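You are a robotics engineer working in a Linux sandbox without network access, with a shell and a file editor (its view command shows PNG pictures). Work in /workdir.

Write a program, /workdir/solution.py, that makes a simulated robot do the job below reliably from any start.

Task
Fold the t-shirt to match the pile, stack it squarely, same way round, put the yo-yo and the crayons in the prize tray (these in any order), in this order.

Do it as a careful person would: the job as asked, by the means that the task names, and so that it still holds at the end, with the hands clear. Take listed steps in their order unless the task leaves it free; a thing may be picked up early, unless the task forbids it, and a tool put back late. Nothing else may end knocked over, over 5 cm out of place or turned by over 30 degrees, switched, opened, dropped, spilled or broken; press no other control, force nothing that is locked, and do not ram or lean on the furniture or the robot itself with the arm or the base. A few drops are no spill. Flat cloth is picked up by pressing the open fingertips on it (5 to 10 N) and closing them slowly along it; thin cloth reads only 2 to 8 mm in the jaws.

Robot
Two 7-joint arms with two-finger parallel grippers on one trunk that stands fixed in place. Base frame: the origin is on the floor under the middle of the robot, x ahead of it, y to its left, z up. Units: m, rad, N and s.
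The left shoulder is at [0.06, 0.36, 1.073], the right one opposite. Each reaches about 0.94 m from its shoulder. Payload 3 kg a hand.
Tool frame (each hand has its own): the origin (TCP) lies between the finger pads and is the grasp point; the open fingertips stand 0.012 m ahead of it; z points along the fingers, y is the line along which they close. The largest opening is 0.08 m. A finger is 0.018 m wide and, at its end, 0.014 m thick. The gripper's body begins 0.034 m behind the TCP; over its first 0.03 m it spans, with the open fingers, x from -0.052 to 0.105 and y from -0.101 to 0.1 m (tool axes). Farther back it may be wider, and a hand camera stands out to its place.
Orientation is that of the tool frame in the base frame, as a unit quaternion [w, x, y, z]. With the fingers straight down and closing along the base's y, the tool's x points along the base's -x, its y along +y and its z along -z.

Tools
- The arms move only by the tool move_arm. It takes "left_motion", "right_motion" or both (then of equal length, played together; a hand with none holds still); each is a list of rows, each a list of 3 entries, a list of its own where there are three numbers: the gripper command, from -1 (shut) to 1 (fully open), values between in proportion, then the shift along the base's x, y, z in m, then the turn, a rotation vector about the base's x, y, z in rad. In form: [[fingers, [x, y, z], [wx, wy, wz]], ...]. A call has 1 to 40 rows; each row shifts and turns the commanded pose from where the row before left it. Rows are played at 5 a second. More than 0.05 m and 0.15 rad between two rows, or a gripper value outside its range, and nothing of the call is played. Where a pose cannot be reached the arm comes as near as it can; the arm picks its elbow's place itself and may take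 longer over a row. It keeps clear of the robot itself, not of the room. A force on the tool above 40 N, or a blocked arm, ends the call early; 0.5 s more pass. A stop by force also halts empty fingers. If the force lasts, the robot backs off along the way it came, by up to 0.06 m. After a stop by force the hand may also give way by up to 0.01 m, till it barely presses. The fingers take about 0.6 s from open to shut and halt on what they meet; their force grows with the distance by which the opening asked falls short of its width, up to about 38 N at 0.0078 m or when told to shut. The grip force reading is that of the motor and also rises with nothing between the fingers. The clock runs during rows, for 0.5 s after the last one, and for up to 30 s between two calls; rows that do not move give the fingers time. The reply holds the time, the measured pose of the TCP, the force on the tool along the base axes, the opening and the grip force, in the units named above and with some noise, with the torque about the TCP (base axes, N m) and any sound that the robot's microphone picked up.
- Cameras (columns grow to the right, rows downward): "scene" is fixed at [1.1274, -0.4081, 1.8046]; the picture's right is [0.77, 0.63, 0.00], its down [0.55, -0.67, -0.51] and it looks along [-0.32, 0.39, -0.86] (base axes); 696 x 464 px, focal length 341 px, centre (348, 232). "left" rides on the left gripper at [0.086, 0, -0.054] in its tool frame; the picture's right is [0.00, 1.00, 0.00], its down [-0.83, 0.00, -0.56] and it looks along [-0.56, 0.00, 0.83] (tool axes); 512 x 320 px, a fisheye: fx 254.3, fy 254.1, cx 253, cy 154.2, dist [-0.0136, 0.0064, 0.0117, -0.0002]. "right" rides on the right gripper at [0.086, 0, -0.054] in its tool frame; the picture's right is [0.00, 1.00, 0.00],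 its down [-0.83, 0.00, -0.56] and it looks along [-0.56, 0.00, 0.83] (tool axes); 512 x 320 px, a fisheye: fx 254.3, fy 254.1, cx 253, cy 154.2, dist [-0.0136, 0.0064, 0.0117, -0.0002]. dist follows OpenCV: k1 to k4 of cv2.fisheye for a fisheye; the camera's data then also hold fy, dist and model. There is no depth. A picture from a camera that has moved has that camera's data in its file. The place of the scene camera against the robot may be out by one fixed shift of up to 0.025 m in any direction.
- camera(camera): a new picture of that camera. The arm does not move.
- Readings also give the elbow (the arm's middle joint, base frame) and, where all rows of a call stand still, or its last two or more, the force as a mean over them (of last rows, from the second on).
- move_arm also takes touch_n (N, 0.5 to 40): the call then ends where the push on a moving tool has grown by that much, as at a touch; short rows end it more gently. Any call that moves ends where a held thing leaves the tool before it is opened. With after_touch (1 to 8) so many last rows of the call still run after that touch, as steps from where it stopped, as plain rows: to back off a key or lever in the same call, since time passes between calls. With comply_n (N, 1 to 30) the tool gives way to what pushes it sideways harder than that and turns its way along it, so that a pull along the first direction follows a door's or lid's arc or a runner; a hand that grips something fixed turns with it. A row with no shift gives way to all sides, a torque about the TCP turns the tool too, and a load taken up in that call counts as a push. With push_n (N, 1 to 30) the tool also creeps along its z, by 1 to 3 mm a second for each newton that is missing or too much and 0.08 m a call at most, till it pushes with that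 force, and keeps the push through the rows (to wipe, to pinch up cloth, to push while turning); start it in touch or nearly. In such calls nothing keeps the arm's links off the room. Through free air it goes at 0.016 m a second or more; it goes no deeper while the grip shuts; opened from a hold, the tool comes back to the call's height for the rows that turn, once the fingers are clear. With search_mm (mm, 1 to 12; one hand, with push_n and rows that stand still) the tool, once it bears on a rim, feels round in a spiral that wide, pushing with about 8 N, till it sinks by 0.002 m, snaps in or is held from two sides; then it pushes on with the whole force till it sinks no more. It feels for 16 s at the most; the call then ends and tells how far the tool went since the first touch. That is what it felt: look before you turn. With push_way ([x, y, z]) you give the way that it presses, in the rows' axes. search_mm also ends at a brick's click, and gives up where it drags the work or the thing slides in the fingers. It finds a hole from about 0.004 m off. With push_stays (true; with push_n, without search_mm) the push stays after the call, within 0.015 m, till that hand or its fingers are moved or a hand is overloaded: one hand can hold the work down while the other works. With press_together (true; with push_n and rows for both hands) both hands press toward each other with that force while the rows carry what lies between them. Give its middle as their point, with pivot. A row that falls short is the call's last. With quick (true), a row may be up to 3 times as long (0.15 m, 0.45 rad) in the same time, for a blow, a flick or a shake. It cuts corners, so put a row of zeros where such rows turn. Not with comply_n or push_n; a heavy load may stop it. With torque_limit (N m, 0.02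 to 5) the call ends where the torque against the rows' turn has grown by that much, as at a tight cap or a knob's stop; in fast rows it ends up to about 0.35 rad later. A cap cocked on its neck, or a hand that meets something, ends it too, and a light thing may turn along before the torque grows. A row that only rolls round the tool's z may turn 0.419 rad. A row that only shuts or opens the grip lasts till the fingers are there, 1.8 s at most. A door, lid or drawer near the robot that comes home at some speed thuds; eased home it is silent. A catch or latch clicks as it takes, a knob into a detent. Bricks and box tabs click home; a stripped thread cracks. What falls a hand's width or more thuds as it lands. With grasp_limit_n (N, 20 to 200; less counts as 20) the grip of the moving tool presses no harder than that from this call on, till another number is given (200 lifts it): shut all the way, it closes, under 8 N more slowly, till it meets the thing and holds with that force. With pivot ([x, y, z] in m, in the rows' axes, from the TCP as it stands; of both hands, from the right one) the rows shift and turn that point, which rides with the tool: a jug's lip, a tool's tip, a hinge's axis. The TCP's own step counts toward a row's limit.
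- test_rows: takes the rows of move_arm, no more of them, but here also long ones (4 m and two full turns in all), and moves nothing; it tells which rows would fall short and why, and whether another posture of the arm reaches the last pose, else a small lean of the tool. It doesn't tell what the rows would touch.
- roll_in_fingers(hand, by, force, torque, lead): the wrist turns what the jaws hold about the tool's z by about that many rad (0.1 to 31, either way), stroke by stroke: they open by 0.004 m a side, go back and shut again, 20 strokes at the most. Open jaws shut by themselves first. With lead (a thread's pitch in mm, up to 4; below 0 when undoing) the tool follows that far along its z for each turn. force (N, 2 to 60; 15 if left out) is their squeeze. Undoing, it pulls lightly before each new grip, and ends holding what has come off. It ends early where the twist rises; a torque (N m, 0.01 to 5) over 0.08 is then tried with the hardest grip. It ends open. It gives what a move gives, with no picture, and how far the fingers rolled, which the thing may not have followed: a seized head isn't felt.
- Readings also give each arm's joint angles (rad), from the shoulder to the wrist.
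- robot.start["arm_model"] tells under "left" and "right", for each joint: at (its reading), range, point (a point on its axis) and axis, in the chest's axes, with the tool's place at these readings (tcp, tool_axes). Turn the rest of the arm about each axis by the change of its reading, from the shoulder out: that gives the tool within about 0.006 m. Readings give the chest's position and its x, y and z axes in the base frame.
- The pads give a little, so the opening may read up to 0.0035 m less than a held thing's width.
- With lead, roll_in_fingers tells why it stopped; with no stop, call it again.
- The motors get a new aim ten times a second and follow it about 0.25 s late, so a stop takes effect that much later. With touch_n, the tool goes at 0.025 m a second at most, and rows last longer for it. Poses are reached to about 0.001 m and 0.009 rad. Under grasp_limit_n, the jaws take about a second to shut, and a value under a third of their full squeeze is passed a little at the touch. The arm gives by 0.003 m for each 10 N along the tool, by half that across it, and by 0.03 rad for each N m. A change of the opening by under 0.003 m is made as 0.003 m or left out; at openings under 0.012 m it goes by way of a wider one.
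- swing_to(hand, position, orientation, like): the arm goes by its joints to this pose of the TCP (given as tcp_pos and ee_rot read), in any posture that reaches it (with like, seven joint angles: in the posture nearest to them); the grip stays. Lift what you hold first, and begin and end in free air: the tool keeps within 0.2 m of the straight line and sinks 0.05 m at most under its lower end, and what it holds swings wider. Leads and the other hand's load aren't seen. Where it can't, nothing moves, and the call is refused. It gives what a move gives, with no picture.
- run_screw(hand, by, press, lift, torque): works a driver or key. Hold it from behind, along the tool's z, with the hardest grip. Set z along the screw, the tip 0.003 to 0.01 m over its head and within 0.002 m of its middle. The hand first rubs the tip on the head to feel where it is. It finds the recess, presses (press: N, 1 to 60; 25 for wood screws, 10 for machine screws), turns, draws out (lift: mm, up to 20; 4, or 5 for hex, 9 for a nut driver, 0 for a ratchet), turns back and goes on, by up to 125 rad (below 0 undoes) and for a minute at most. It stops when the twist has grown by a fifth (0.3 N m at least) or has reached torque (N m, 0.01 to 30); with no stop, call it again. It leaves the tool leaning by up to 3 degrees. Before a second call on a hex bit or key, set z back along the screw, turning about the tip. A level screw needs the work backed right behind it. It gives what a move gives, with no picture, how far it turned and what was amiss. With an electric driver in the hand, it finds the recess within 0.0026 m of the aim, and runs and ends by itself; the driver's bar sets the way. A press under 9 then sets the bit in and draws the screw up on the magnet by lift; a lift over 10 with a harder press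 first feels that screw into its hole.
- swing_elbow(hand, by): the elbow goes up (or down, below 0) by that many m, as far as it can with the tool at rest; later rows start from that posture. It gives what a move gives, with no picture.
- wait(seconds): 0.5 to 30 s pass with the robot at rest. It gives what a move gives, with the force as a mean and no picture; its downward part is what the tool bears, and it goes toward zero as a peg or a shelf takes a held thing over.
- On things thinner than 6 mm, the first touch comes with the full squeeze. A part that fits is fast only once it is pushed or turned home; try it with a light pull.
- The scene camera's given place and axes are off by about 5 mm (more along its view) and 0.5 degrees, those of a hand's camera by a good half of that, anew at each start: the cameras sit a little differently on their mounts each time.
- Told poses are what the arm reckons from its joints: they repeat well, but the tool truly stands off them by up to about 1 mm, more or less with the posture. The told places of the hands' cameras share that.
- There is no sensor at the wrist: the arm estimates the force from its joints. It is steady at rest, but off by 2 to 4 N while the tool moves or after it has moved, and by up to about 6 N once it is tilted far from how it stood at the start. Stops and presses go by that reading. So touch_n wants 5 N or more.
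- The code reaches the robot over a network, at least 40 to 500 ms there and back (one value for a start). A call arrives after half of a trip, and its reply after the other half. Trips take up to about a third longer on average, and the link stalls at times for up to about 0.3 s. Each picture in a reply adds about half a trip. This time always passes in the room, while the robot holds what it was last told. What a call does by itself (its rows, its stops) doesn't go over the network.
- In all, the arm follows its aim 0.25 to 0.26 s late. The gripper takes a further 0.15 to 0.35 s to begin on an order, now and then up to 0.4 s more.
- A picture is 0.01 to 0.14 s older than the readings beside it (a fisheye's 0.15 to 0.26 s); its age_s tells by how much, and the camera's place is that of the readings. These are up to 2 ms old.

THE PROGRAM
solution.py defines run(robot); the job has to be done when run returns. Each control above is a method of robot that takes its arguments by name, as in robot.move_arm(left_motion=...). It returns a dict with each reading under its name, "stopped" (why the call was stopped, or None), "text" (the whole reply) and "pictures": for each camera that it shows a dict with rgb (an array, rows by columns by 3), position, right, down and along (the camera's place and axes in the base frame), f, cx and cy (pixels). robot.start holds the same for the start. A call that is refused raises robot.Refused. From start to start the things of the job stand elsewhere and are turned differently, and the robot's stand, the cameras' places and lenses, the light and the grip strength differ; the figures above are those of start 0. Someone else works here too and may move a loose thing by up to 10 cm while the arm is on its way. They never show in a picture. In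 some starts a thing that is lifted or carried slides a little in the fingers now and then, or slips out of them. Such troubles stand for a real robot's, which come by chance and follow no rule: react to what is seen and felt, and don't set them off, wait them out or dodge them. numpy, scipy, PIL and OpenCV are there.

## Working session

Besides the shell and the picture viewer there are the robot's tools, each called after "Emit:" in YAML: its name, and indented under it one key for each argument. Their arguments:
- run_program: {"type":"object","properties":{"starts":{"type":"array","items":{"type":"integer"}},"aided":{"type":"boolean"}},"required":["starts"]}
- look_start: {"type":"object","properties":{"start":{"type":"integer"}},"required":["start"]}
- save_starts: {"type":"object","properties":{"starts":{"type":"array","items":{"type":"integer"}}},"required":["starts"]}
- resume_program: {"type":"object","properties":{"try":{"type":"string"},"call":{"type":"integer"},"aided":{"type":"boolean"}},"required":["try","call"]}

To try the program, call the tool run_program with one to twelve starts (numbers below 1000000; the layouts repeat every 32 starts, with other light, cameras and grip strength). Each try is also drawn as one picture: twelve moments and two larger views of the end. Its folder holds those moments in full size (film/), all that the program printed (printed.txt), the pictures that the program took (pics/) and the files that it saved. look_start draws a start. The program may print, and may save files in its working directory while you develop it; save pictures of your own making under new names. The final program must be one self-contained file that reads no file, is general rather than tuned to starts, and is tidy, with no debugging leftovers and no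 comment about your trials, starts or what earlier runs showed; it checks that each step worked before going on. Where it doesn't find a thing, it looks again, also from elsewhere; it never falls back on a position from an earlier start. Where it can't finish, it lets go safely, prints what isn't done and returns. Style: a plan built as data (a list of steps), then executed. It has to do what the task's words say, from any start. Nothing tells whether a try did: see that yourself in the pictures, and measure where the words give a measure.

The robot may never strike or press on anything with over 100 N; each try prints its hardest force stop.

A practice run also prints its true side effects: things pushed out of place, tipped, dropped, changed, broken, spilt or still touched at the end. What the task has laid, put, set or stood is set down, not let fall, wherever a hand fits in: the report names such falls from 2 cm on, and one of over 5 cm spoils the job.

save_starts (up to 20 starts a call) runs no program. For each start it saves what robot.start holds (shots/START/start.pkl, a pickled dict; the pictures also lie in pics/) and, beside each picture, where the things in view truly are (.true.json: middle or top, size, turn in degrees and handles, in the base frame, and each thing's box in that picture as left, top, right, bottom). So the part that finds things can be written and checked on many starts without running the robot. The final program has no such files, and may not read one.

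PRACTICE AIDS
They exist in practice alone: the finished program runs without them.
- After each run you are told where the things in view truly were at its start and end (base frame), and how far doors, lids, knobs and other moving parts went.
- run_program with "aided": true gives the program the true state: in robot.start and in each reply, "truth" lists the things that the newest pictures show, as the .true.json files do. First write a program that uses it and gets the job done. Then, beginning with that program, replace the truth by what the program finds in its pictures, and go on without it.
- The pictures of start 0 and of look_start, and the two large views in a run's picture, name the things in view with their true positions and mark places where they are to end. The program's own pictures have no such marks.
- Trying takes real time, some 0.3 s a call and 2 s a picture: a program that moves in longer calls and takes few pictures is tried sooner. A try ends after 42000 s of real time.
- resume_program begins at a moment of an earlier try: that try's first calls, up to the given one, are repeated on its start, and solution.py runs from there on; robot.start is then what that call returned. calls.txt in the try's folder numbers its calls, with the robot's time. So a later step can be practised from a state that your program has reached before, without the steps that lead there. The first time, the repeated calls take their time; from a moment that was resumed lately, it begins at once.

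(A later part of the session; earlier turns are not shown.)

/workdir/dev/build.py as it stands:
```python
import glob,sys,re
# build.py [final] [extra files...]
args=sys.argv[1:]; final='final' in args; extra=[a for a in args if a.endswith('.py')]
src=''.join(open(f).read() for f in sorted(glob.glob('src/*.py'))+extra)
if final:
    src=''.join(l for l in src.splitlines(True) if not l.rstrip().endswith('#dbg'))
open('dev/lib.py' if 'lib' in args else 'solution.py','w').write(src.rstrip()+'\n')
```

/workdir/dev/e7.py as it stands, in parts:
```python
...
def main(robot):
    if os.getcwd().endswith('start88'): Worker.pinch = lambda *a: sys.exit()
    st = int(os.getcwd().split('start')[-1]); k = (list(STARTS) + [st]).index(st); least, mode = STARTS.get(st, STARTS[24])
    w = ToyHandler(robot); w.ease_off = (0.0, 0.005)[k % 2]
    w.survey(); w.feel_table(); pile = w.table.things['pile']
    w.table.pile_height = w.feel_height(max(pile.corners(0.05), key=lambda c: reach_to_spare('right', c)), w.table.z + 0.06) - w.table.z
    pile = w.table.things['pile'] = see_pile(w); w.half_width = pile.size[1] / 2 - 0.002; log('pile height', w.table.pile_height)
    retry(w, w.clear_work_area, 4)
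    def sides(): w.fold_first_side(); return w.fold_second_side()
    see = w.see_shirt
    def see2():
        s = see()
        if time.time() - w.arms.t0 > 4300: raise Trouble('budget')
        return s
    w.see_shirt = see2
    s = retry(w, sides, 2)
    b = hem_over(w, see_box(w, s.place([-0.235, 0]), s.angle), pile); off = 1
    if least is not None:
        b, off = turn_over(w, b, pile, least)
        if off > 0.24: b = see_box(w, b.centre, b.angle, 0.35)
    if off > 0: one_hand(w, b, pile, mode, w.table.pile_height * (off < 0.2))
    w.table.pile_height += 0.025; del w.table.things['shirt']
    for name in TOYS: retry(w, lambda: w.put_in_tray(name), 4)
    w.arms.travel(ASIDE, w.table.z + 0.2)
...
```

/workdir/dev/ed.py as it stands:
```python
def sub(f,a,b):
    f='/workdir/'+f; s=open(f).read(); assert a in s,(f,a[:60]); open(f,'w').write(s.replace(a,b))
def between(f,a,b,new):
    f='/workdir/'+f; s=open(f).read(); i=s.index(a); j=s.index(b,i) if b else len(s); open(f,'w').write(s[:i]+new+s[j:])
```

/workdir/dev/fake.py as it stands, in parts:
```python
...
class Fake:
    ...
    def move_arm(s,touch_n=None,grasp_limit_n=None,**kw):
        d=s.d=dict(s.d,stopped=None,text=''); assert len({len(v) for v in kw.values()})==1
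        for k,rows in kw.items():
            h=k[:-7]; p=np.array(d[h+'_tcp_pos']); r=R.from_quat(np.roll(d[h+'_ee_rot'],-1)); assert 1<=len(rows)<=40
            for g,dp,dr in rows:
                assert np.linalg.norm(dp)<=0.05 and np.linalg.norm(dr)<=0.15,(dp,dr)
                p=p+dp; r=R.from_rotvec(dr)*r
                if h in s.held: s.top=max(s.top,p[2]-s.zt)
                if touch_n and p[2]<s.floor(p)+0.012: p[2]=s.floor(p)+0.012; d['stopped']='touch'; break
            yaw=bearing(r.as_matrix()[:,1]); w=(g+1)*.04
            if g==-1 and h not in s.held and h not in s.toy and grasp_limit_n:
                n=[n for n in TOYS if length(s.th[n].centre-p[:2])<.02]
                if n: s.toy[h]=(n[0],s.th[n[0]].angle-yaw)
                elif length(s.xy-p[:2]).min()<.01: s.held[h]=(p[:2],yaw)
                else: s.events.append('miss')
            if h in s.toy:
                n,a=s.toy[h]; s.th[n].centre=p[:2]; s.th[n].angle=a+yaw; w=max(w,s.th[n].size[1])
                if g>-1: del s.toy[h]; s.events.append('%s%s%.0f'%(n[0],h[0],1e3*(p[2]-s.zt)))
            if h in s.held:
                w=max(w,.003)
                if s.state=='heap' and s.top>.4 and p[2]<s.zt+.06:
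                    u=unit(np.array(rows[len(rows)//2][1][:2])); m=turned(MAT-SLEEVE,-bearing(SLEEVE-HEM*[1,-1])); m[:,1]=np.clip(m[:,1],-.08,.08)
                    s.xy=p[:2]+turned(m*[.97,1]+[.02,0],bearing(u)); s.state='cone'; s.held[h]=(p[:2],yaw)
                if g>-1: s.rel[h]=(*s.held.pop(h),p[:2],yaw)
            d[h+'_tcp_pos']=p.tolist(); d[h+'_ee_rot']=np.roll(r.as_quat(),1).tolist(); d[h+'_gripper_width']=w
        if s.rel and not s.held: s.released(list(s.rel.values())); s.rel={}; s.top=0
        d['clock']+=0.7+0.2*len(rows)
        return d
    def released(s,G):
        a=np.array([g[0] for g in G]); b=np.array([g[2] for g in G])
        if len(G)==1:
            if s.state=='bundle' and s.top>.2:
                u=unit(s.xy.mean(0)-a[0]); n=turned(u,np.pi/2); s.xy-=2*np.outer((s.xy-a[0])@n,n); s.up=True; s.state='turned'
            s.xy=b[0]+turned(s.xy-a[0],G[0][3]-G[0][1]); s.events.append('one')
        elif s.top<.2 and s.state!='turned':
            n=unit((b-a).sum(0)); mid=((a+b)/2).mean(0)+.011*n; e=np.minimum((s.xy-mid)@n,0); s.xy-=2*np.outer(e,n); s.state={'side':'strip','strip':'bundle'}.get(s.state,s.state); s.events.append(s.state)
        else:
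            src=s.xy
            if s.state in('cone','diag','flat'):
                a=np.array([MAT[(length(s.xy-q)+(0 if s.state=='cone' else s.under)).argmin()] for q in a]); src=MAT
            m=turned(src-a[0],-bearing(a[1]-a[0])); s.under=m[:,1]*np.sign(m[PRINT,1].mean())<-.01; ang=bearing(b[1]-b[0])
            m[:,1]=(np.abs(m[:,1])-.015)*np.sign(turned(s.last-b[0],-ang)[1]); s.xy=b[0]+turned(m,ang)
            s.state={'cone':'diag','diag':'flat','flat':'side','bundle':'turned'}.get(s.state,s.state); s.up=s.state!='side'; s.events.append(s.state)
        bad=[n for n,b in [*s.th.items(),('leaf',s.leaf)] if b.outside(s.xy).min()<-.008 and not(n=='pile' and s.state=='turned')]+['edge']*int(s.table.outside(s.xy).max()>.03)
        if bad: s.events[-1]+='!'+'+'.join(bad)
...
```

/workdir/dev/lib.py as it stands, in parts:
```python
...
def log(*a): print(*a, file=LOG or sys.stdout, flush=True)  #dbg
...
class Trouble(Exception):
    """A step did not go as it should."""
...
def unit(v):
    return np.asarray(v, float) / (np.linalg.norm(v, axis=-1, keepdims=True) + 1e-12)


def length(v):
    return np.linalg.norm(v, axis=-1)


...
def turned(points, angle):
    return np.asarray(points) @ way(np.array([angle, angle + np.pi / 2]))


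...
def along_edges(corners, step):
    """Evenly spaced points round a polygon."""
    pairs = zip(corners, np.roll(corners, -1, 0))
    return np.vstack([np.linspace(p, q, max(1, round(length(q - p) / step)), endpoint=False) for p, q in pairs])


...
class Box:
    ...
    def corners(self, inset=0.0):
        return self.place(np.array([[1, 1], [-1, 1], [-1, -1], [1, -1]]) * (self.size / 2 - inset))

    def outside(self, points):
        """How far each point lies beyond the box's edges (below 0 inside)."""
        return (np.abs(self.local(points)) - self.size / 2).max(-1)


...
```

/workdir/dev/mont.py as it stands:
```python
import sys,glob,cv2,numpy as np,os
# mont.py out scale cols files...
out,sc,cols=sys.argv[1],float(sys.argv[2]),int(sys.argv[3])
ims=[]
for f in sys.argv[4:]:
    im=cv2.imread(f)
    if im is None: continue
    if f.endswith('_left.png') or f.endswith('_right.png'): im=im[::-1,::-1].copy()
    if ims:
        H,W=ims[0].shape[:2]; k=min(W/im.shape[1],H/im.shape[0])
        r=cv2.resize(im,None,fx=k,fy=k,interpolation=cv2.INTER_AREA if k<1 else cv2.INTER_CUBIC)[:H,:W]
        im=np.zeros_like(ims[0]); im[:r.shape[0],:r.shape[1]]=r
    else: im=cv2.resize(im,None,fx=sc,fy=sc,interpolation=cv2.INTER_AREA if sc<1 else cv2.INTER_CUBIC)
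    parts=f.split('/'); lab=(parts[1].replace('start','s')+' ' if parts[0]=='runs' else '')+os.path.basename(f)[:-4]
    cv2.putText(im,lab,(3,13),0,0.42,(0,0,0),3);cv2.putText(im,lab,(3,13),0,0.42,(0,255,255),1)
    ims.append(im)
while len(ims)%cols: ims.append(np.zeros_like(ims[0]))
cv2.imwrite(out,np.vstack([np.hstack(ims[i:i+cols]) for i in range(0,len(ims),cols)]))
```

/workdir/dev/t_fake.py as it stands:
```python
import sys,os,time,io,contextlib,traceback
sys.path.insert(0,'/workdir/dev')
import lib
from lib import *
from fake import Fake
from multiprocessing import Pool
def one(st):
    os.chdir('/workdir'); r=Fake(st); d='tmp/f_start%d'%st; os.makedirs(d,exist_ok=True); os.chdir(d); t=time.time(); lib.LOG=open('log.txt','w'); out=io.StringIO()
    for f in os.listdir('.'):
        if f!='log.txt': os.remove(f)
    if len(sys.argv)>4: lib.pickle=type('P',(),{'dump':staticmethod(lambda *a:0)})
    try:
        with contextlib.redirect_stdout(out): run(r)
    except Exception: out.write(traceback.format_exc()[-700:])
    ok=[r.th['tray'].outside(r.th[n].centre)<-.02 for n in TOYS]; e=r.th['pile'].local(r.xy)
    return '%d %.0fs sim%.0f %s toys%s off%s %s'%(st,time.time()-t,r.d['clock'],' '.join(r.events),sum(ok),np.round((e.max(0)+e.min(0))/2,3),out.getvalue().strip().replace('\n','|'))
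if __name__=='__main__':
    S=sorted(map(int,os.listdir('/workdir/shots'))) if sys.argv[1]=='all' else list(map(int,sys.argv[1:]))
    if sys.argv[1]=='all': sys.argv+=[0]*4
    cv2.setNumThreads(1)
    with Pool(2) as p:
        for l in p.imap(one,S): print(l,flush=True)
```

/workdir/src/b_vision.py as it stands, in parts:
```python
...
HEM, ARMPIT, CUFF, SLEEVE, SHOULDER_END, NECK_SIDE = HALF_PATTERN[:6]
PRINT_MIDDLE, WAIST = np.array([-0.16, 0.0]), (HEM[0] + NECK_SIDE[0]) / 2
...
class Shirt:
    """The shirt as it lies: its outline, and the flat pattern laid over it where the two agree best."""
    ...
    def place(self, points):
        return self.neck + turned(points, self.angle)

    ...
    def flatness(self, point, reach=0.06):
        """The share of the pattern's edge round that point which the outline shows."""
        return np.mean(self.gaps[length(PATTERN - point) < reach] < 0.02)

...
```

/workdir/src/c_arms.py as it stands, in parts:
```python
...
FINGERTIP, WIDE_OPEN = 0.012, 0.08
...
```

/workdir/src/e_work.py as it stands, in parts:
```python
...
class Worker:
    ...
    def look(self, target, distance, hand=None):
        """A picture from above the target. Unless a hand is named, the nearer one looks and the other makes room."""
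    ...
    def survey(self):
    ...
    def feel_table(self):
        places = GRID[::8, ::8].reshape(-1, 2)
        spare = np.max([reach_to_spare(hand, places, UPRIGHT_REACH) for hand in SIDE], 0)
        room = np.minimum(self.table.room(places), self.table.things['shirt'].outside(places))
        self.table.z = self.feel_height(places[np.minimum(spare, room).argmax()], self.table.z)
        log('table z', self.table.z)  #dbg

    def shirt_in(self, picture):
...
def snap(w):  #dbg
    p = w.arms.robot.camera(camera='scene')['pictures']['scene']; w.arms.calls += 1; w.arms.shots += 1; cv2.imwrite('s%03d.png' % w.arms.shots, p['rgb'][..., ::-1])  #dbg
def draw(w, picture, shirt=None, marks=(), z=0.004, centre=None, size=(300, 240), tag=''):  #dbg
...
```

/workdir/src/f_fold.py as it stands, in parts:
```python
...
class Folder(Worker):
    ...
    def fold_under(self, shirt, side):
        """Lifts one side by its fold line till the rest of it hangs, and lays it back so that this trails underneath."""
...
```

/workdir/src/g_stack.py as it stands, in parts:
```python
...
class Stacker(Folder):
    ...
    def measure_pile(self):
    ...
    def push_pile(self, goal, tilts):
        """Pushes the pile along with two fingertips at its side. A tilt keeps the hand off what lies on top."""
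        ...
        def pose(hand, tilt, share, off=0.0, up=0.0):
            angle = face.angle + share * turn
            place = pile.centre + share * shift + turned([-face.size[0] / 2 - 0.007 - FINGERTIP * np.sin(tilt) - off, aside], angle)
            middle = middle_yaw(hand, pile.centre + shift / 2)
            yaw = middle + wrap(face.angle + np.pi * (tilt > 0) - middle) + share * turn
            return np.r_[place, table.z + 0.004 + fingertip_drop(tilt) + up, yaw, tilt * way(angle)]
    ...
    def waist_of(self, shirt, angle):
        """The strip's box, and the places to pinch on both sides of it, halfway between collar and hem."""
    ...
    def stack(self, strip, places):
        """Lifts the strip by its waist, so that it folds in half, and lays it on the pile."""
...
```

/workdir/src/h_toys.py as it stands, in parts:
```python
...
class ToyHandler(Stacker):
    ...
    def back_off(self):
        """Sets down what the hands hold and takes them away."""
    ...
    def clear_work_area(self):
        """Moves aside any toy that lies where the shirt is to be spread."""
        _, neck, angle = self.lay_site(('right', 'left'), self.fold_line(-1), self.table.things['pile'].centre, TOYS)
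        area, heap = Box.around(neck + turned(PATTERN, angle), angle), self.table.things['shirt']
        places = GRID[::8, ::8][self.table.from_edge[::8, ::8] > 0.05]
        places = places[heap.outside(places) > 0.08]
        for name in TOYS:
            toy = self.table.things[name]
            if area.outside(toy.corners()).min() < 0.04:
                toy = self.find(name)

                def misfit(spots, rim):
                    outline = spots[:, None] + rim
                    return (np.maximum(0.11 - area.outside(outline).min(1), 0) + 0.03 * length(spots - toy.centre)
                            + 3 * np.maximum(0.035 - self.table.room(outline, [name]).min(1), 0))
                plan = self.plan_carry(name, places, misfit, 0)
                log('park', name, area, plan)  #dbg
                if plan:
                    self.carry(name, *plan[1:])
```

```bash
cd /workdir; for s in 50 49 22; do sed -n '/^pile/,$p' runs/021_start$s/log.txt | grep -E '^pile|^berth|push_' | sed 's/np.float64//g;s/array//g;s/ w80.*\]//' | cut -c1-200; echo; done
```

```text
pile Box(centre=([ 0.515, -0.56 ]), size=([0.23, 0.21]), angle=(0.0))
berth Box(centre=([ 0.455, -0.42 ]), size=([0.23, 0.21]), angle=(0.3))
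 18 push_pile  t=43.5 r=48 r [ 0.558 -0.696  0.761  1.574 -0.004  0.001] F[0.2, -0.4, -0.4]  
 19 push_pile  t=51.9 r=67 r [ 0.528 -0.515  0.761  1.867  0.009 -0.002] F[-0.1, -1.4, -0.8]  
 20 push_pile  t=53.7 r=69 r [ 0.537 -0.538  0.841  1.876  0.001  0.002] F[0.5, 0.4, -1.9]  
pile Box(centre=([ 0.456, -0.413]), size=([0.233, 0.21 ]), angle=(0.3009202255270047))
 25 push_pile  t=65.3 r=81 r [ 0.405 -0.282  0.763  1.875  0.107 -0.33 ] F[0.3, -0.9, -1.1]  
 26 push_pile  t=73.9 r=101 r [ 0.503 -0.441  0.762  1.577 -0.    -0.351] F[0.9, 0.2, -1.1]  
 27 push_pile  t=74.7 r=103 r [ 0.505 -0.445  0.762  1.568 -0.003 -0.353] F[0.5, -0.6, -1.9]  
 28 push_pile  t=76.5 r=105 r [ 0.505 -0.419  0.842  1.571 -0.004 -0.351] F[0.9, -0.8, -3.2]  
pile Box(centre=([ 0.483, -0.557]), size=([0.228, 0.206]), angle=(-0.037020202839027405))

pile Box(centre=([ 0.493, -0.645]), size=([0.232, 0.209]), angle=(-0.07485972718741962))
berth Box(centre=([ 0.473, -0.425]), size=([0.232, 0.209]), angle=(0.37514027281258033))
 18 push_pile  t=50.4 r=54 r [ 0.492 -0.781  0.754  1.49  -0.003  0.   ] F[-0.9, 0.5, 1.7]  
 19 push_pile  t=59.4 r=73 r [ 0.515 -0.589  0.754  1.832  0.003  0.   ] F[-1.1, -1.0, 0.2]  
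 20 push_pile  t=63.3 r=82 r [ 0.523 -0.524  0.754  1.953  0.002  0.003] F[-0.3, -1.8, -0.8]  
 21 push_pile  t=65.4 r=85 r [ 0.531 -0.548  0.834  1.951  0.002  0.003] F[-1.2, 0.2, -0.6]  
pile Box(centre=([ 0.462, -0.421]), size=([0.231, 0.209]), angle=(0.41822434890367033))
 26 push_pile  t=79.6 r=99 r [ 0.423 -0.282  0.756  1.985  0.221 -0.5  ] F[-2.5, 1.3, 1.6]  
 27 push_pile  t=88.9 r=120 r [ 0.495 -0.458  0.756  1.646  0.038 -0.543] F[-1.9, 2.1, 0.5]  
 28 push_pile  t=93.1 r=130 r [ 0.522 -0.529  0.756  1.499 -0.043 -0.546] F[-2.4, 2.5, 1.1]  
 29 push_pile  t=95.3 r=133 r [ 0.524 -0.504  0.836  1.499 -0.043 -0.546] F[-1.6, 0.5, 0.2]  
pile Box(centre=([ 0.496, -0.639]), size=([0.231, 0.208]), angle=(-0.1171087805107085))

pile Box(centre=([ 0.462, -0.487]), size=([0.225, 0.205]), angle=(0.0))
berth Box(centre=([ 0.442, -0.407]), size=([0.225, 0.205]), angle=(0.15))
 18 push_pile  t=46.2 r=46 r [ 0.494 -0.622  0.765  1.576 -0.     0.003] F[0.6, 0.1, -0.3]  
 19 push_pile  t=52.0 r=59 r [ 0.49  -0.511  0.766  1.715 -0.003 -0.   ] F[0.4, 0.9, -0.5]  
 20 push_pile  t=53.9 r=61 r [ 0.494 -0.535  0.846  1.724  0.005 -0.007] F[0.3, 1.4, 0.1]  
pile Box(centre=([ 0.444, -0.396]), size=([0.23 , 0.206]), angle=(0.17670886096808225))
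 25 push_pile  t=65.9 r=74 r [ 0.423 -0.259  0.768  1.749  0.061 -0.347] F[0.9, 1.3, 1.4]  
 26 push_pile  t=71.6 r=86 r [ 0.466 -0.373  0.768  1.569 -0.002 -0.348] F[1.0, 2.2, -0.2]  
 27 push_pile  t=73.5 r=88 r [ 0.466 -0.349  0.847  1.569 -0.002 -0.345] F[0.2, 1.3, -1.0]  
pile Box(centre=([ 0.452, -0.483]), size=([0.229, 0.203]), angle=(-0.049958372046850386))
```

```bash
cd /workdir; cat > dev/e9.py <<'E'


def run(robot):
    try: main(robot)
    except Trouble as e: print('trouble', e); log('trouble', e)
def retry(w, f, n=3):
    for i in range(n):
        try: return f()
        except Trouble as e:
            log('trouble', e); w.back_off()
            if i == n - 1: raise
HIGH = {'line': [(0, 0, 0), (0.015, 0.06, 0.3), (0.08, 0.145, 0.7), (0.2, 0.18, 1), (0.1, 0.1, 1), (0, 0.022, 1)],
        'stair': [(0, 0, 0), (0.015, 0.06, 0.3), (0.08, 0.145, 0.7), (0.19, 0.178, 1), (0.125, 0.138, 1), (0.095, 0.072, 1), (0, 0.022, 1)],
        'arc': [(0, 0, 0), (0.015, 0.06, 0.3), (0.08, 0.145, 0.7), (0.175, 0.178, 1), (0.115, 0.135, 1), (0.055, 0.07, 1), (0, 0.022, 1)]}
LOW = {'flat': [(0, 0, 0), (0.01, 0.05, 0.4), (0.05, 0.083, 0.8), (0.11, 0.085, 1), (0, 0.022, 1)],
       'high': [(0, 0, 0), (0.015, 0.06, 0.4), (0.06, 0.11, 0.8), (0.13, 0.115, 1), (0, 0.022, 1)]}
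STARTS = {24: ('line', 'flat', .004, 1), 32: ('line', 'high', .01, 1), 9: ('line', 'flat', .01, -1), 19: ('line', 'high', .004, -1),
          25: ('stair', 'flat', .004, 1), 56: ('stair', 'high', .01, 1), 22: ('stair', 'flat', .01, -1), 50: ('stair', 'high', .004, 1),
          30: ('arc', 'flat', .004, 1), 17: ('arc', 'high', .01, 1), 20: ('arc', 'flat', .01, 1), 49: ('arc', 'high', .004, -1)}
def main(robot):
    st = int(os.getcwd().split('start')[-1]); high, low, stretch, order = STARTS.get(st, STARTS[24])
    w = ToyHandler(robot); w.high_tuck, w.low_tuck, w.stretch = np.array(HIGH[high]), np.array(LOW[low]), stretch
    w.survey(); w.feel_table(); w.measure_pile()
    retry(w, w.clear_work_area, 4)
    see = w.see_shirt
    def see2():
        s = see()
        if time.time() - w.arms.t0 > 3900: raise Trouble('budget')
        return s
    w.see_shirt = see2
    s = retry(w, w.lay_flat, 2)
    first = order * min((1, -1), key=lambda side: s.flatness(SLEEVE * [1, side], 0.1))
    for side in (first, -first):
        w.fold_under(s, side); guess = (s.neck, s.angle); old = Shirt.guesses; Shirt.guesses = lambda self: [guess]
        s = w.shirt_in(w.look(s.place([WAIST, 0]), 0.45)); Shirt.guesses = old
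    w.stack(*w.waist_of(s, s.angle))
    def show():
        p = w.table.things['pile']; draw(w, w.look(p.centre, 0.3), None, along_edges(p.corners(), 0.008), w.table.pile_height + 0.008, p.centre, (180, 144)); log('final', p); snap(w)
    show()
    if w.table.things['pile'] is not w.home: w.push_pile(w.home, (0.5,)); show()
E
python3 - <<'E'
import sys; sys.path.insert(0,'dev')
from ed import *
sub('src/g_stack.py',"/ 2 - 0.007 - FINGERTIP","/ 2 - 0.009 - FINGERTIP")
between('dev/fake.py',"        elif s.top<.2 and","        else:\n            src=s.xy","""        elif s.top<.2 and s.state!='turned':
            n=turned(unit(a[1]-a[0]),np.pi/2); n*=np.sign((s.xy.mean(0)-a[0])@n); e=np.minimum((s.xy-a[0])@n,0); s.xy-=2*np.outer(e,n); s.state={'flat':'side','side':'strip'}.get(s.state,s.state); s.events.append(s.state)
""")
sub('dev/fake.py',"'flat':'side','bundle':'turned'}.get(s.state,s.state); s.up=s.state!='side'","'strip':'turned'}.get(s.state,s.state); s.up=True")
sub('dev/fake.py',"                if touch_n and p[2]","""                if touch_n==18:
                    b=s.th['pile']
                    if b.outside((p-dp)[:2])<.0105+.012*length(r.as_matrix()[:2,2]):
                        f=lambda q:p[:2]+turned(q-(p-dp)[:2],dr[2])
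                        if b.outside(s.xy.mean(0))<0: s.xy=f(s.xy)
                        b.centre=f(b.centre); b.angle+=dr[2]
                elif touch_n and p[2]""")
E
python3 dev/build.py lib dev/e9.py; OMP_NUM_THREADS=1 python3 dev/t_fake.py 24 32 9 19 25 56 22 50 30 17 20 49 7 72 40 6
```

```text
24 15s sim256 yl17 diag flat side strip turned toys0 off[0.017 0.004] 
32 13s sim214 yl17 diag flat side strip turned toys0 off[0.017 0.003] 
9 13s sim212 yl17 diag flat side strip turned toys0 off[0.016 0.004] 
19 18s sim277 cl17 yr17 diag flat side strip turned toys0 off[0.017 0.004] 
25 17s sim274 cl17 yr17 diag flat side strip turned toys0 off[0.017 0.003] 
56 14s sim256 yl17 diag flat side strip turned toys0 off[0.017 0.004] 
22 17s sim275 cl17 yr17 diag flat side strip turned toys0 off[0.017 0.004] 
50 13s sim248 yl17 diag flat side strip turned toys0 off[0.017 0.004] 
30 14s sim246 yl17 diag flat side strip turned toys0 off[0.017 0.004] 
17 17s sim270 cl17 yl17 diag flat side strip turned toys0 off[0.017 0.004] 
20 18s sim281 cl17 yr17 diag flat side strip turned!yo-yo toys0 off[0.017 0.004] 
49 16s sim213 cl17 yr17 diag flat side strip toys0 off[0.019 0.63 ] trouble the pile is out of reach
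7 11s sim212 yl17 diag flat side strip turned toys0 off[0.017 0.004] 
72 18s sim240 cr17 yr17 one diag flat side strip toys0 off[-0.114  0.606] trouble the pile is out of reach
40 15s sim211 cr17 yr17 diag flat side strip toys0 off[0.073 0.625] trouble the pile is out of reach
6 11s sim188 yl17 diag flat side strip toys0 off[-0.057  0.525] trouble the pile is out of reach
```

```bash
cd /workdir; for s in 49 6 22; do grep -E '^pile|^berth|plan_lay|strip|path cost|^carry' tmp/f_start$s/log.txt | sed 's/np.float64//g;s/array//g' | cut -c1-200; echo; done; python3 dev/mont.py tmp/m.png 1.3 4 $(for s in 49 6 22 20 40 72 25 19; do ls tmp/f_start$s/o*.png | grep $(grep -B1 '   strip' tmp/f_start$s/log.txt | grep -oE 'p[0-9]{3}' | sed 's/p/o/'); done)
```

```text
pile Box(centre=([ 0.492, -0.642]), size=([0.253, 0.223]), angle=(-0.08904958210757918))
berth Box(centre=([ 0.472, -0.422]), size=([0.253, 0.223]), angle=(0.36095041789242077))
carry crayons left [0.764 0.084 0.755 1.337 0.069 0.292] [ 0.38  -0.36   0.755  0.01   0.3    0.003]
carry yo-yo right [ 0.752 -0.009  0.755  0.524  0.087  0.05 ] [ 0.7   -0.38   0.755  0.503  0.088  0.048]
   path cost [((0.17), 0.17)]
   path cost [((0.2), 0.07, 0.12)]
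plan_lay ('right', 'left') 0.0036939364262762574 [ 0.535 -0.225] -1.6373645682444629 [-0.998  0.067]
   path cost [((0.35), 0.09, 0.26)]
   path cost [((0.11), 0.06, 0.04)]
   path cost [((0.03), 0.01, 0.02)]
   strip Box(centre=([ 0.565, -0.015]), size=([0.469, 0.208]), angle=(-1.6526331197746273)) -0.0023709611576387237 [(0.07904909509655124), (-0.0779640377021553)] widths [(0.185), (0.191), (0.197), (0.

pile Box(centre=([ 0.557, -0.466]), size=([0.253, 0.224]), angle=(-0.21109333327625812))
berth Box(centre=([ 0.577, -0.286]), size=([0.253, 0.224]), angle=(0.23890666672374183))
carry yo-yo left [ 0.845  0.09   0.764 -0.785  0.283 -0.283] [ 0.6   -0.28   0.764 -0.669  0.314 -0.248]
   path cost [((0.23), 0.23)]
   path cost [((0.13), 0.05, 0.07)]
plan_lay ('right', 'left') 0.17103940479768537 [ 0.58 -0.15] -1.6775319617016917 [-0.994  0.107]
   path cost [((0.18), 0.05, 0.14)]
   path cost [((0.1), 0.08, 0.02)]
   path cost [((0.11), 0.08, 0.03)]
   strip Box(centre=([0.607, 0.059]), size=([0.469, 0.223]), angle=(-1.6958335395336928)) -0.0025614949928640775 [(0.08744152618879575), (-0.08685425442472007)] widths [(0.207), (0.211), (0.215), (0.2

pile Box(centre=([ 0.465, -0.487]), size=([0.253, 0.223]), angle=(0.014704821849711003))
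berth Box(centre=([ 0.445, -0.407]), size=([0.253, 0.223]), angle=(0.164704821849711))
carry crayons left [ 0.729  0.307  0.768 -1.249  0.126 -0.379] [ 0.72   0.36   0.768 -0.079  0.399 -0.032]
carry yo-yo right [ 0.656  0.089  0.768  1.309 -0.    -0.   ] [ 0.68  -0.38   0.768  1.31  -0.    -0.   ]
   path cost [((0.22), 0.22)]
   path cost [((0.54), 0.32, 0.22)]
plan_lay ('right', 'left') 0.004665619972373871 [ 0.52  -0.225] -1.6209823991149488 [-0.999  0.05 ]
   path cost [((0.7), 0.1, 0.6)]
   path cost [((0.1), 0.06, 0.05)]
   path cost [((0.04), 0.01, 0.02)]
   strip Box(centre=([ 0.546, -0.012]), size=([0.47, 0.2 ]), angle=(-1.6278980089967456)) -0.0021516179849966734 [(0.07550756968192852), (-0.07548164541413742)] widths [(0.187), (0.191), (0.193), (0.1
   path cost [((0.82), 0.42, 0.4)]
berth Box(centre=([ 0.445, -0.407]), size=([0.253, 0.223]), angle=(0.164704821849711))
pile Box(centre=([ 0.447, -0.411]), size=([0.254, 0.224]), angle=(0.16183743654594362))
   path cost [((0.82), 0.42, 0.4)]
```

View /workdir/tmp/m.png

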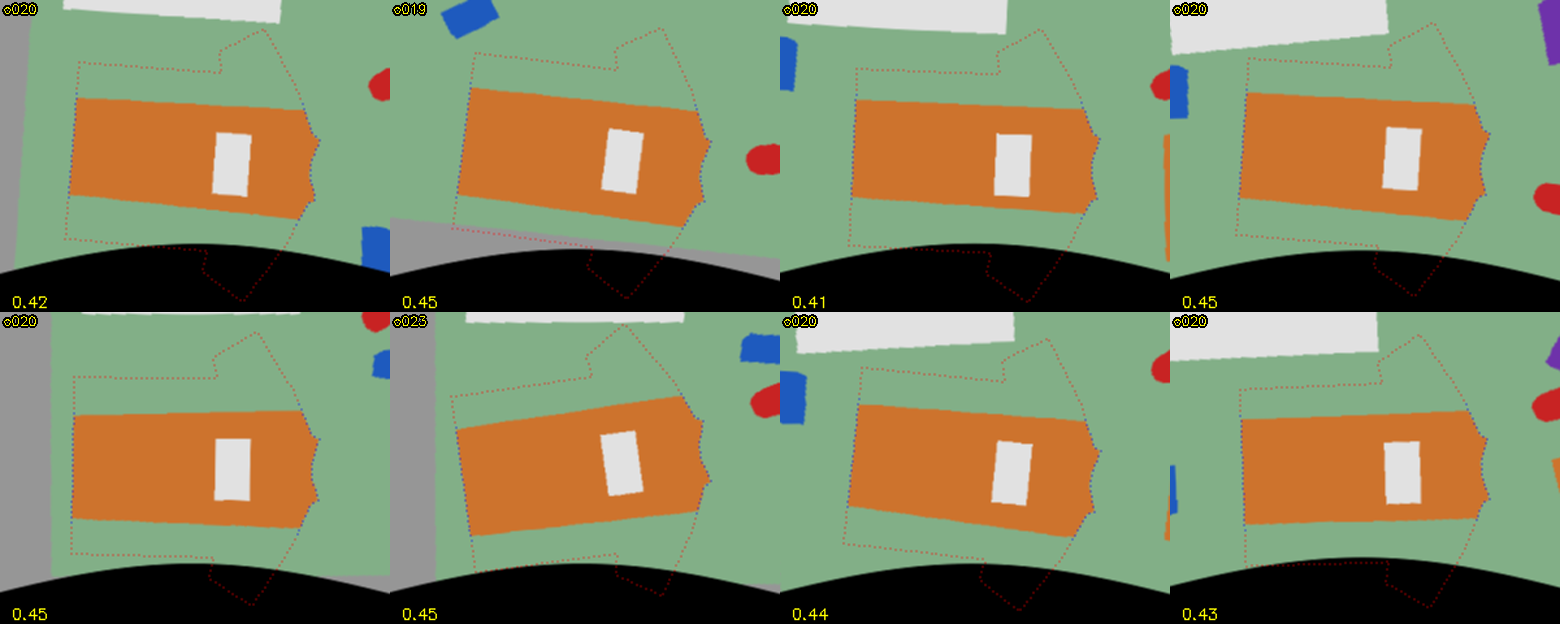

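```bash
cd /workdir; python3 - <<'E'
import sys; sys.path.insert(0,'dev')
from ed import *
sub('src/h_toys.py',"places = places[heap.outside(places) > 0.08]","places = places[np.min([box.outside(places) for box in (heap, self.berth or heap)], 0) > 0.085]")
sub('dev/e9.py',"    st = int(","    if os.getcwd().endswith('start88'): Worker.pinch = lambda *a: sys.exit()\n    st = int(")
E
python3 dev/build.py lib dev/e9.py; OMP_NUM_THREADS=1 python3 dev/t_fake.py 19 25 22 20 49 72 40 6; python3 dev/build.py dev/e9.py; (OMP_NUM_THREADS=1 nohup python3 dev/t_fake.py $(seq 0 87) $(seq 89 109) > tmp/all.txt 2>&1 &)
```

```text
19 17s sim277 cl17 yr17 diag flat side strip turned toys0 off[0.017 0.004] 
25 17s sim275 cl17 yr17 diag flat side strip turned toys0 off[0.017 0.003] 
22 17s sim275 cl17 yr17 diag flat side strip turned toys0 off[0.017 0.004] 
20 18s sim281 cl17 yr17 diag flat side strip turned toys0 off[0.017 0.004] 
49 16s sim286 cl17 yr17 diag flat side strip turned toys0 off[0.017 0.005] 
72 17s sim240 cr17 yr17 one diag flat side strip toys0 off[-0.114  0.606] trouble the pile is out of reach
40 15s sim211 cr17 yr17 diag flat side strip toys0 off[0.073 0.625] trouble the pile is out of reach
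6 11s sim186 yl17 diag flat side strip toys0 off[-0.054  0.529] trouble the pile is out of reach
```

Emit:
run_program:
  starts: [24,32,9,19,25,56,22,50,30,17,20,49]
  aided: true

```text
start 24: the program ran to its end; ended at 321 s after 121 calls; force stops 0; side effects: none; picture: runs/022_start24/film.png
truly, at the start (base frame, m): orange t-shirt middle [0.435, 0.237, 0.763], its own corners (two of the hem, then the upper outer ends) [[0.461, 0.183, 0.742], [0.413, 0.207, 0.738], [0.468, 0.248, 0.738], [0.289, 0.229, 0.744]], the middle of its top edge [0.395, 0.276, 0.738], 20% lying open; yo-yo middle [0.634, 0.146, 0.753], turned -92.0 degrees; tray top [0.759, -0.458, 0.741], turned -100.0 degrees; crayons middle [0.572, 0.358, 0.747], turned -52.0 degrees; pizza box leaflet middle [0.83, 0.209, 0.869], turned -87.0 degrees; folded orange t-shirt middle [0.478, -0.444, 0.768], turned -90.0 degrees; prize tray middle [0.759, -0.458, 0.752], turned -100.0 degrees; folded orange t-shirt middle [0.476, -0.455, 0.747], turned -93.0 degrees
truly, at the end (base frame, m): orange t-shirt middle [0.488, -0.44, 0.788], its own corners (two of the hem, then the upper outer ends) [[0.573, -0.339, 0.751], [0.585, -0.536, 0.784], [0.544, -0.485, 0.787], [0.577, -0.431, 0.786]], the middle of its top edge [0.599, -0.457, 0.771], 32% lying open; yo-yo middle [0.64, 0.403, 0.753], turned -71.0 degrees; tray top [0.759, -0.458, 0.741], turned -100.0 degrees; crayons middle [0.572, 0.358, 0.747], turned -52.0 degrees; folded orange t-shirt middle [0.468, -0.441, 0.768], turned -93.0 degrees; folded orange t-shirt middle [0.466, -0.45, 0.747], turned -95.0 degrees; prize tray middle [0.759, -0.458, 0.752], turned -100.0 degrees

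start 32: the program ran to its end; ended at 230 s after 95 calls; force stops 0; side effects: none; picture: runs/022_start32/film.png
truly, at the start (base frame, m): orange t-shirt middle [0.416, 0.249, 0.764], its own corners (two of the hem, then the upper outer ends) [[0.433, 0.191, 0.743], [0.389, 0.223, 0.739], [0.45, 0.255, 0.739], [0.271, 0.264, 0.745]], the middle of its top edge [0.383, 0.293, 0.739], 21% lying open; yo-yo middle [0.646, 0.221, 0.754], turned -23.0 degrees; tray top [0.664, -0.328, 0.742], turned -122.0 degrees; crayons middle [0.645, 0.378, 0.748], turned 99.0 degrees
truly, at the end (base frame, m): orange t-shirt middle [0.405, -0.409, 0.791], its own corners (two of the hem, then the upper outer ends) [[0.507, -0.3, 0.774], [0.464, -0.449, 0.783], [0.482, -0.516, 0.754], [0.49, -0.315, 0.789]], the middle of its top edge [0.52, -0.465, 0.784], 32% lying open; yo-yo middle [0.54, 0.38, 0.754], turned -23.0 degrees; tray top [0.664, -0.328, 0.742], turned -122.0 degrees; crayons middle [0.645, 0.378, 0.748], turned 99.0 degrees; folded orange t-shirt middle [0.4, -0.391, 0.769], turned -98.0 degrees; folded orange t-shirt middle [0.396, -0.406, 0.748], turned -100.0 degrees; prize tray middle [0.664, -0.328, 0.753], turned -122.0 degrees

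start 9: the program ran to its end; ended at 262 s after 104 calls; force stops 0; side effects: none; picture: runs/022_start9/film.png
truly, at the start (base frame, m): orange t-shirt middle [0.452, 0.266, 0.773], its own corners (two of the hem, then the upper outer ends) [[0.458, 0.207, 0.752], [0.421, 0.245, 0.748], [0.487, 0.266, 0.748], [0.312, 0.307, 0.754]], the middle of its top edge [0.427, 0.315, 0.748], 20% lying open; yo-yo middle [0.601, 0.178, 0.763], turned 102.0 degrees; tray top [0.707, -0.4, 0.751], turned -67.0 degrees; crayons middle [0.683, 0.329, 0.757], turned 21.0 degrees; pizza box leaflet middle [0.847, 0.248, 0.879], turned -93.0 degrees
truly, at the end (base frame, m): orange t-shirt middle [0.435, -0.341, 0.797], its own corners (two of the hem, then the upper outer ends) [[0.504, -0.226, 0.764], [0.522, -0.353, 0.79], [0.502, -0.448, 0.748], [0.494, -0.301, 0.796]], the middle of its top edge [0.547, -0.331, 0.781], 32% lying open; yo-yo middle [0.541, 0.439, 0.763], turned 98.0 degrees; tray top [0.707, -0.4, 0.751], turned -67.0 degrees; crayons middle [0.663, 0.44, 0.757], turned 22.0 degrees; folded orange t-shirt middle [0.422, -0.337, 0.778], turned -80.0 degrees; folded orange t-shirt middle [0.425, -0.339, 0.757], turned -83.0 degrees; prize tray middle [0.707, -0.4, 0.762], turned -67.0 degrees

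start 19: the program ran to its end; ended at 315 s after 121 calls; force stops 0; side effects: none; picture: runs/022_start19/film.png
truly, at the start (base frame, m): orange t-shirt middle [0.467, 0.15, 0.769], its own corners (two of the hem, then the upper outer ends) [[0.486, 0.094, 0.748], [0.441, 0.123, 0.744], [0.501, 0.158, 0.743], [0.321, 0.16, 0.749]], the middle of its top edge [0.431, 0.193, 0.744], 20% lying open; yo-yo middle [0.658, 0.101, 0.758], turned -107.0 degrees; tray top [0.76, -0.482, 0.746], turned -118.0 degrees; crayons middle [0.692, 0.218, 0.752], turned -69.0 degrees; pizza box leaflet middle [0.854, 0.172, 0.875], turned -88.0 degrees
truly, at the end (base frame, m): orange t-shirt middle [0.496, -0.494, 0.794], its own corners (two of the hem, then the upper outer ends) [[0.574, -0.362, 0.779], [0.619, -0.531, 0.799], [0.544, -0.479, 0.789], [0.566, -0.437, 0.79]], the middle of its top edge [0.611, -0.482, 0.784], 31% lying open; yo-yo middle [0.54, 0.361, 0.758], turned -109.0 degrees; tray top [0.76, -0.482, 0.746], turned -118.0 degrees; crayons middle [0.659, 0.361, 0.752], turned 2.0 degrees; folded orange t-shirt middle [0.482, -0.507, 0.773], turned -74.0 degrees; folded orange t-shirt middle [0.484, -0.506, 0.752], turned -75.0 degrees; prize tray middle [0.76, -0.482, 0.757], turned -118.0 degrees

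start 25: the program ran to its end; ended at 340 s after 121 calls; force stops 0; side effects: none; picture: runs/022_start25/film.png
truly, at the start (base frame, m): orange t-shirt middle [0.476, 0.149, 0.774], its own corners (two of the hem, then the upper outer ends) [[0.5, 0.095, 0.753], [0.453, 0.12, 0.75], [0.509, 0.16, 0.749], [0.33, 0.144, 0.755]], the middle of its top edge [0.436, 0.188, 0.75], 20% lying open; yo-yo middle [0.717, 0.103, 0.764], turned -106.0 degrees; tray top [0.806, -0.494, 0.752], turned -89.0 degrees; crayons middle [0.694, 0.315, 0.758], turned -134.0 degrees; folded orange t-shirt middle [0.518, -0.459, 0.779], turned -96.0 degrees; folded orange t-shirt middle [0.515, -0.474, 0.758], turned -99.0 degrees
truly, at the end (base frame, m): orange t-shirt middle [0.513, -0.464, 0.805], its own corners (two of the hem, then the upper outer ends) [[0.643, -0.379, 0.8], [0.565, -0.517, 0.796], [0.535, -0.535, 0.813], [0.563, -0.46, 0.796]], the middle of its top edge [0.633, -0.482, 0.787], 28% lying open; yo-yo middle [0.881, -0.28, 0.764], turned -137.0 degrees; tray top [0.806, -0.494, 0.752], turned -89.0 degrees; crayons middle [0.7, 0.359, 0.758], turned 173.0 degrees; folded orange t-shirt middle [0.501, -0.453, 0.779], turned -99.0 degrees; folded orange t-shirt middle [0.498, -0.466, 0.758], turned -101.0 degrees; prize tray middle [0.806, -0.494, 0.763], turned -89.0 degrees

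start 56: the program ran to its end; ended at 270 s after 111 calls; force stops 0; side effects: none; picture: runs/022_start56/film.png
truly, at the start (base frame, m): orange t-shirt middle [0.435, 0.237, 0.77], its own corners (two of the hem, then the upper outer ends) [[0.461, 0.183, 0.749], [0.413, 0.207, 0.745], [0.468, 0.248, 0.745], [0.289, 0.229, 0.751]], the middle of its top edge [0.395, 0.276, 0.745], 20% lying open; yo-yo middle [0.634, 0.146, 0.76], turned -92.0 degrees; tray top [0.759, -0.458, 0.748], turned -100.0 degrees; crayons middle [0.572, 0.358, 0.754], turned -52.0 degrees; pizza box leaflet middle [0.83, 0.209, 0.876], turned -87.0 degrees; folded orange t-shirt middle [0.478, -0.444, 0.775], turned -90.0 degrees; prize tray middle [0.759, -0.458, 0.759], turned -100.0 degrees; folded orange t-shirt middle [0.476, -0.455, 0.754], turned -93.0 degrees
truly, at the end (base frame, m): orange t-shirt middle [0.484, -0.437, 0.795], its own corners (two of the hem, then the upper outer ends) [[0.603, -0.356, 0.769], [0.579, -0.546, 0.788], [0.533, -0.483, 0.795], [0.587, -0.386, 0.794]], the middle of its top edge [0.594, -0.45, 0.782], 32% lying open; yo-yo middle [0.643, 0.396, 0.76], turned -91.0 degrees; tray top [0.759, -0.458, 0.748], turned -100.0 degrees; crayons middle [0.572, 0.358, 0.754], turned -52.0 degrees; folded orange t-shirt middle [0.467, -0.445, 0.775], turned -94.0 degrees; folded orange t-shirt middle [0.466, -0.451, 0.754], turned -95.0 degrees; prize tray middle [0.759, -0.458, 0.759], turned -100.0 degrees

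start 22: the program ran to its end; ended at 325 s after 121 calls; force stops 0; side effects: none; picture: runs/022_start22/film.png
truly, at the start (base frame, m): orange t-shirt middle [0.499, 0.168, 0.776], its own corners (two of the hem, then the upper outer ends) [[0.539, 0.123, 0.755], [0.486, 0.133, 0.751], [0.527, 0.188, 0.751], [0.361, 0.119, 0.757]], the middle of its top edge [0.45, 0.193, 0.751], 20% lying open; yo-yo middle [0.655, 0.089, 0.766], turned -77.0 degrees; tray top [0.711, -0.558, 0.754], turned -82.0 degrees; crayons middle [0.728, 0.307, 0.76], turned 108.0 degrees; folded orange t-shirt middle [0.465, -0.487, 0.781], turned -89.0 degrees; folded orange t-shirt middle [0.463, -0.494, 0.76], turned -92.0 degrees; pizza box leaflet middle [0.895, 0.161, 0.882], turned -91.0 degrees
truly, at the end (base frame, m): orange t-shirt middle [0.478, -0.491, 0.8], its own corners (two of the hem, then the upper outer ends) [[0.556, -0.387, 0.751], [0.544, -0.566, 0.799], [0.482, -0.596, 0.78], [0.576, -0.439, 0.798]], the middle of its top edge [0.591, -0.507, 0.778], 31% lying open; yo-yo middle [0.579, 0.36, 0.766], turned -80.0 degrees; tray top [0.711, -0.558, 0.754], turned -82.0 degrees; crayons middle [0.699, 0.359, 0.76], turned 164.0 degrees; folded orange t-shirt middle [0.457, -0.484, 0.781], turned -93.0 degrees; folded orange t-shirt middle [0.455, -0.489, 0.76], turned -95.0 degrees; prize tray middle [0.711, -0.558, 0.765], turned -82.0 degrees

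start 50: the program ran to its end; ended at 283 s after 112 calls; force stops 0; side effects: none; picture: runs/022_start50/film.png
truly, at the start (base frame, m): orange t-shirt middle [0.437, 0.207, 0.771], its own corners (two of the hem, then the upper outer ends) [[0.466, 0.155, 0.75], [0.417, 0.176, 0.746], [0.47, 0.221, 0.745], [0.292, 0.19, 0.751]], the middle of its top edge [0.395, 0.243, 0.746], 20% lying open; yo-yo middle [0.66, 0.192, 0.76], turned 141.0 degrees; tray top [0.837, -0.47, 0.748], turned -88.0 degrees; crayons middle [0.57, 0.355, 0.754], turned -98.0 degrees; pizza box leaflet middle [0.827, 0.197, 0.877], turned -84.0 degrees
truly, at the end (base frame, m): orange t-shirt middle [0.512, -0.558, 0.794], its own corners (two of the hem, then the upper outer ends) [[0.628, -0.449, 0.774], [0.59, -0.671, 0.752], [0.584, -0.595, 0.791], [0.582, -0.522, 0.793]], the middle of its top edge [0.624, -0.569, 0.777], 34% lying open; yo-yo middle [0.662, 0.379, 0.76], turned 122.0 degrees; tray top [0.837, -0.47, 0.748], turned -88.0 degrees; crayons middle [0.57, 0.355, 0.754], turned -98.0 degrees; folded orange t-shirt middle [0.497, -0.549, 0.775], turned -95.0 degrees; folded orange t-shirt middle [0.495, -0.562, 0.755], turned -96.0 degrees; prize tray middle [0.837, -0.47, 0.759], turned -88.0 degrees

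start 30: the program ran to its end; ended at 281 s after 111 calls; force stops 0; side effects: none; picture: runs/022_start30/film.png
truly, at the start (base frame, m): orange t-shirt middle [0.459, 0.268, 0.759], its own corners (two of the hem, then the upper outer ends) [[0.477, 0.211, 0.738], [0.433, 0.242, 0.734], [0.493, 0.275, 0.734], [0.313, 0.28, 0.74]], the middle of its top edge [0.424, 0.312, 0.734], 21% lying open; yo-yo middle [0.606, 0.137, 0.749], turned 4.0 degrees; tray top [0.678, -0.474, 0.737], turned -112.0 degrees; crayons middle [0.625, 0.374, 0.743], turned -97.0 degrees; pizza box leaflet middle [0.836, 0.195, 0.865], turned -93.0 degrees; folded orange t-shirt middle [0.395, -0.459, 0.764], turned -97.0 degrees; prize tray middle [0.678, -0.474, 0.748], turned -112.0 degrees
truly, at the end (base frame, m): orange t-shirt middle [0.391, -0.459, 0.786], its own corners (two of the hem, then the upper outer ends) [[0.528, -0.389, 0.778], [0.472, -0.542, 0.776], [0.445, -0.525, 0.801], [0.447, -0.447, 0.779]], the middle of its top edge [0.503, -0.479, 0.773], 31% lying open; yo-yo middle [0.82, -0.434, 0.749], turned 4.0 degrees; tray top [0.678, -0.474, 0.737], turned -112.0 degrees; crayons middle [0.625, 0.374, 0.743], turned -97.0 degrees; folded orange t-shirt middle [0.383, -0.457, 0.764], turned -99.0 degrees; folded orange t-shirt middle [0.38, -0.467, 0.743], turned -101.0 degrees; prize tray middle [0.678, -0.474, 0.748], turned -112.0 degrees

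start 17: the program ran to its end; ended at 228 s after 82 calls; force stops 1, the hardest at 50 N; side effects: none; picture: runs/022_start17/film.png
truly, at the start (base frame, m): orange t-shirt middle [0.52, 0.259, 0.758], its own corners (two of the hem, then the upper outer ends) [[0.534, 0.201, 0.737], [0.492, 0.234, 0.733], [0.554, 0.263, 0.733], [0.375, 0.28, 0.739]], the middle of its top edge [0.488, 0.304, 0.733], 20% lying open; yo-yo middle [0.714, 0.144, 0.748], turned -6.0 degrees; tray top [0.724, -0.433, 0.736], turned -93.0 degrees; crayons middle [0.725, 0.237, 0.742], turned 76.0 degrees
truly, at the end (base frame, m): orange t-shirt middle [0.567, -0.005, 0.737], its own corners (two of the hem, then the upper outer ends) [[0.706, 0.246, 0.733], [0.418, 0.234, 0.733], [0.5, -0.105, 0.733], [0.821, -0.13, 0.74]], the middle of its top edge [0.553, -0.226, 0.733], 82% lying open; yo-yo middle [0.901, -0.279, 0.748], turned -26.0 degrees; tray top [0.724, -0.433, 0.736], turned -93.0 degrees; crayons middle [0.721, 0.38, 0.742], turned 10.0 degrees; folded orange t-shirt middle [0.453, -0.489, 0.763], turned -95.0 degrees; folded orange t-shirt middle [0.45, -0.498, 0.742], turned -98.0 degrees
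trouble a move ended early (stopped in row 14 (right hand): the force on the tool passed its limit at 50 N (the readings are from after the stop) (hand on the other arm); the commanded pose is now the measured one)

start 20: the program ran to its end; ended at 335 s after 122 calls; force stops 0; side effects: none; picture: runs/022_start20/film.png
truly, at the start (base frame, m): orange t-shirt middle [0.414, 0.112, 0.775], its own corners (two of the hem, then the upper outer ends) [[0.428, 0.054, 0.755], [0.386, 0.088, 0.751], [0.449, 0.117, 0.75], [0.27, 0.134, 0.756]], the middle of its top edge [0.383, 0.158, 0.751], 21% lying open; yo-yo middle [0.592, 0.068, 0.765], turned 97.0 degrees; tray top [0.77, -0.476, 0.753], turned -80.0 degrees; crayons middle [0.654, 0.237, 0.759], turned -56.0 degrees; pizza box leaflet middle [0.817, 0.116, 0.882], turned -90.0 degrees
truly, at the end (base frame, m): orange t-shirt middle [0.441, -0.552, 0.802], its own corners (two of the hem, then the upper outer ends) [[0.56, -0.469, 0.761], [0.494, -0.617, 0.792], [0.5, -0.584, 0.8], [0.536, -0.512, 0.8]], the middle of its top edge [0.543, -0.588, 0.787], 32% lying open; yo-yo middle [0.64, -0.458, 0.765], turned 97.0 degrees; tray top [0.77, -0.476, 0.753], turned -80.0 degrees; crayons middle [0.64, 0.321, 0.759], turned -4.0 degrees; folded orange t-shirt middle [0.416, -0.541, 0.78], turned -97.0 degrees; folded orange t-shirt middle [0.414, -0.55, 0.759], turned -98.0 degrees; prize tray middle [0.77, -0.476, 0.764], turned -80.0 degrees

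start 49: the program ran to its end; ended at 380 s after 123 calls; force stops 0; side effects: none; picture: runs/022_start49/film.png
truly, at the start (base frame, m): orange t-shirt middle [0.559, 0.106, 0.764], its own corners (two of the hem, then the upper outer ends) [[0.573, 0.048, 0.743], [0.531, 0.081, 0.739], [0.593, 0.11, 0.738], [0.414, 0.126, 0.744]], the middle of its top edge [0.527, 0.151, 0.739], 20% lying open; yo-yo middle [0.753, -0.009, 0.753], turned -6.0 degrees; tray top [0.763, -0.587, 0.741], turned -93.0 degrees; crayons middle [0.764, 0.084, 0.747], turned 76.0 degrees; pizza box leaflet middle [0.932, 0.024, 0.87], turned -94.0 degrees; folded orange t-shirt middle [0.492, -0.642, 0.768], turned -95.0 degrees; prize tray middle [0.763, -0.587, 0.752], turned -93.0 degrees
truly, at the end (base frame, m): orange t-shirt middle [0.512, -0.64, 0.791], its own corners (two of the hem, then the upper outer ends) [[0.628, -0.555, 0.784], [0.609, -0.699, 0.782], [0.559, -0.679, 0.784], [0.583, -0.631, 0.784]], the middle of its top edge [0.625, -0.669, 0.77], 29% lying open; yo-yo middle [0.72, -0.42, 0.753], turned -1.0 degrees; tray top [0.763, -0.587, 0.741], turned -93.0 degrees; crayons middle [0.782, 0.24, 0.747], turned -15.0 degrees; folded orange t-shirt middle [0.496, -0.636, 0.768], turned -97.0 degrees; folded orange t-shirt middle [0.495, -0.645, 0.748], turned -100.0 degrees; prize tray middle [0.763, -0.587, 0.752], turned -93.0 degrees
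```

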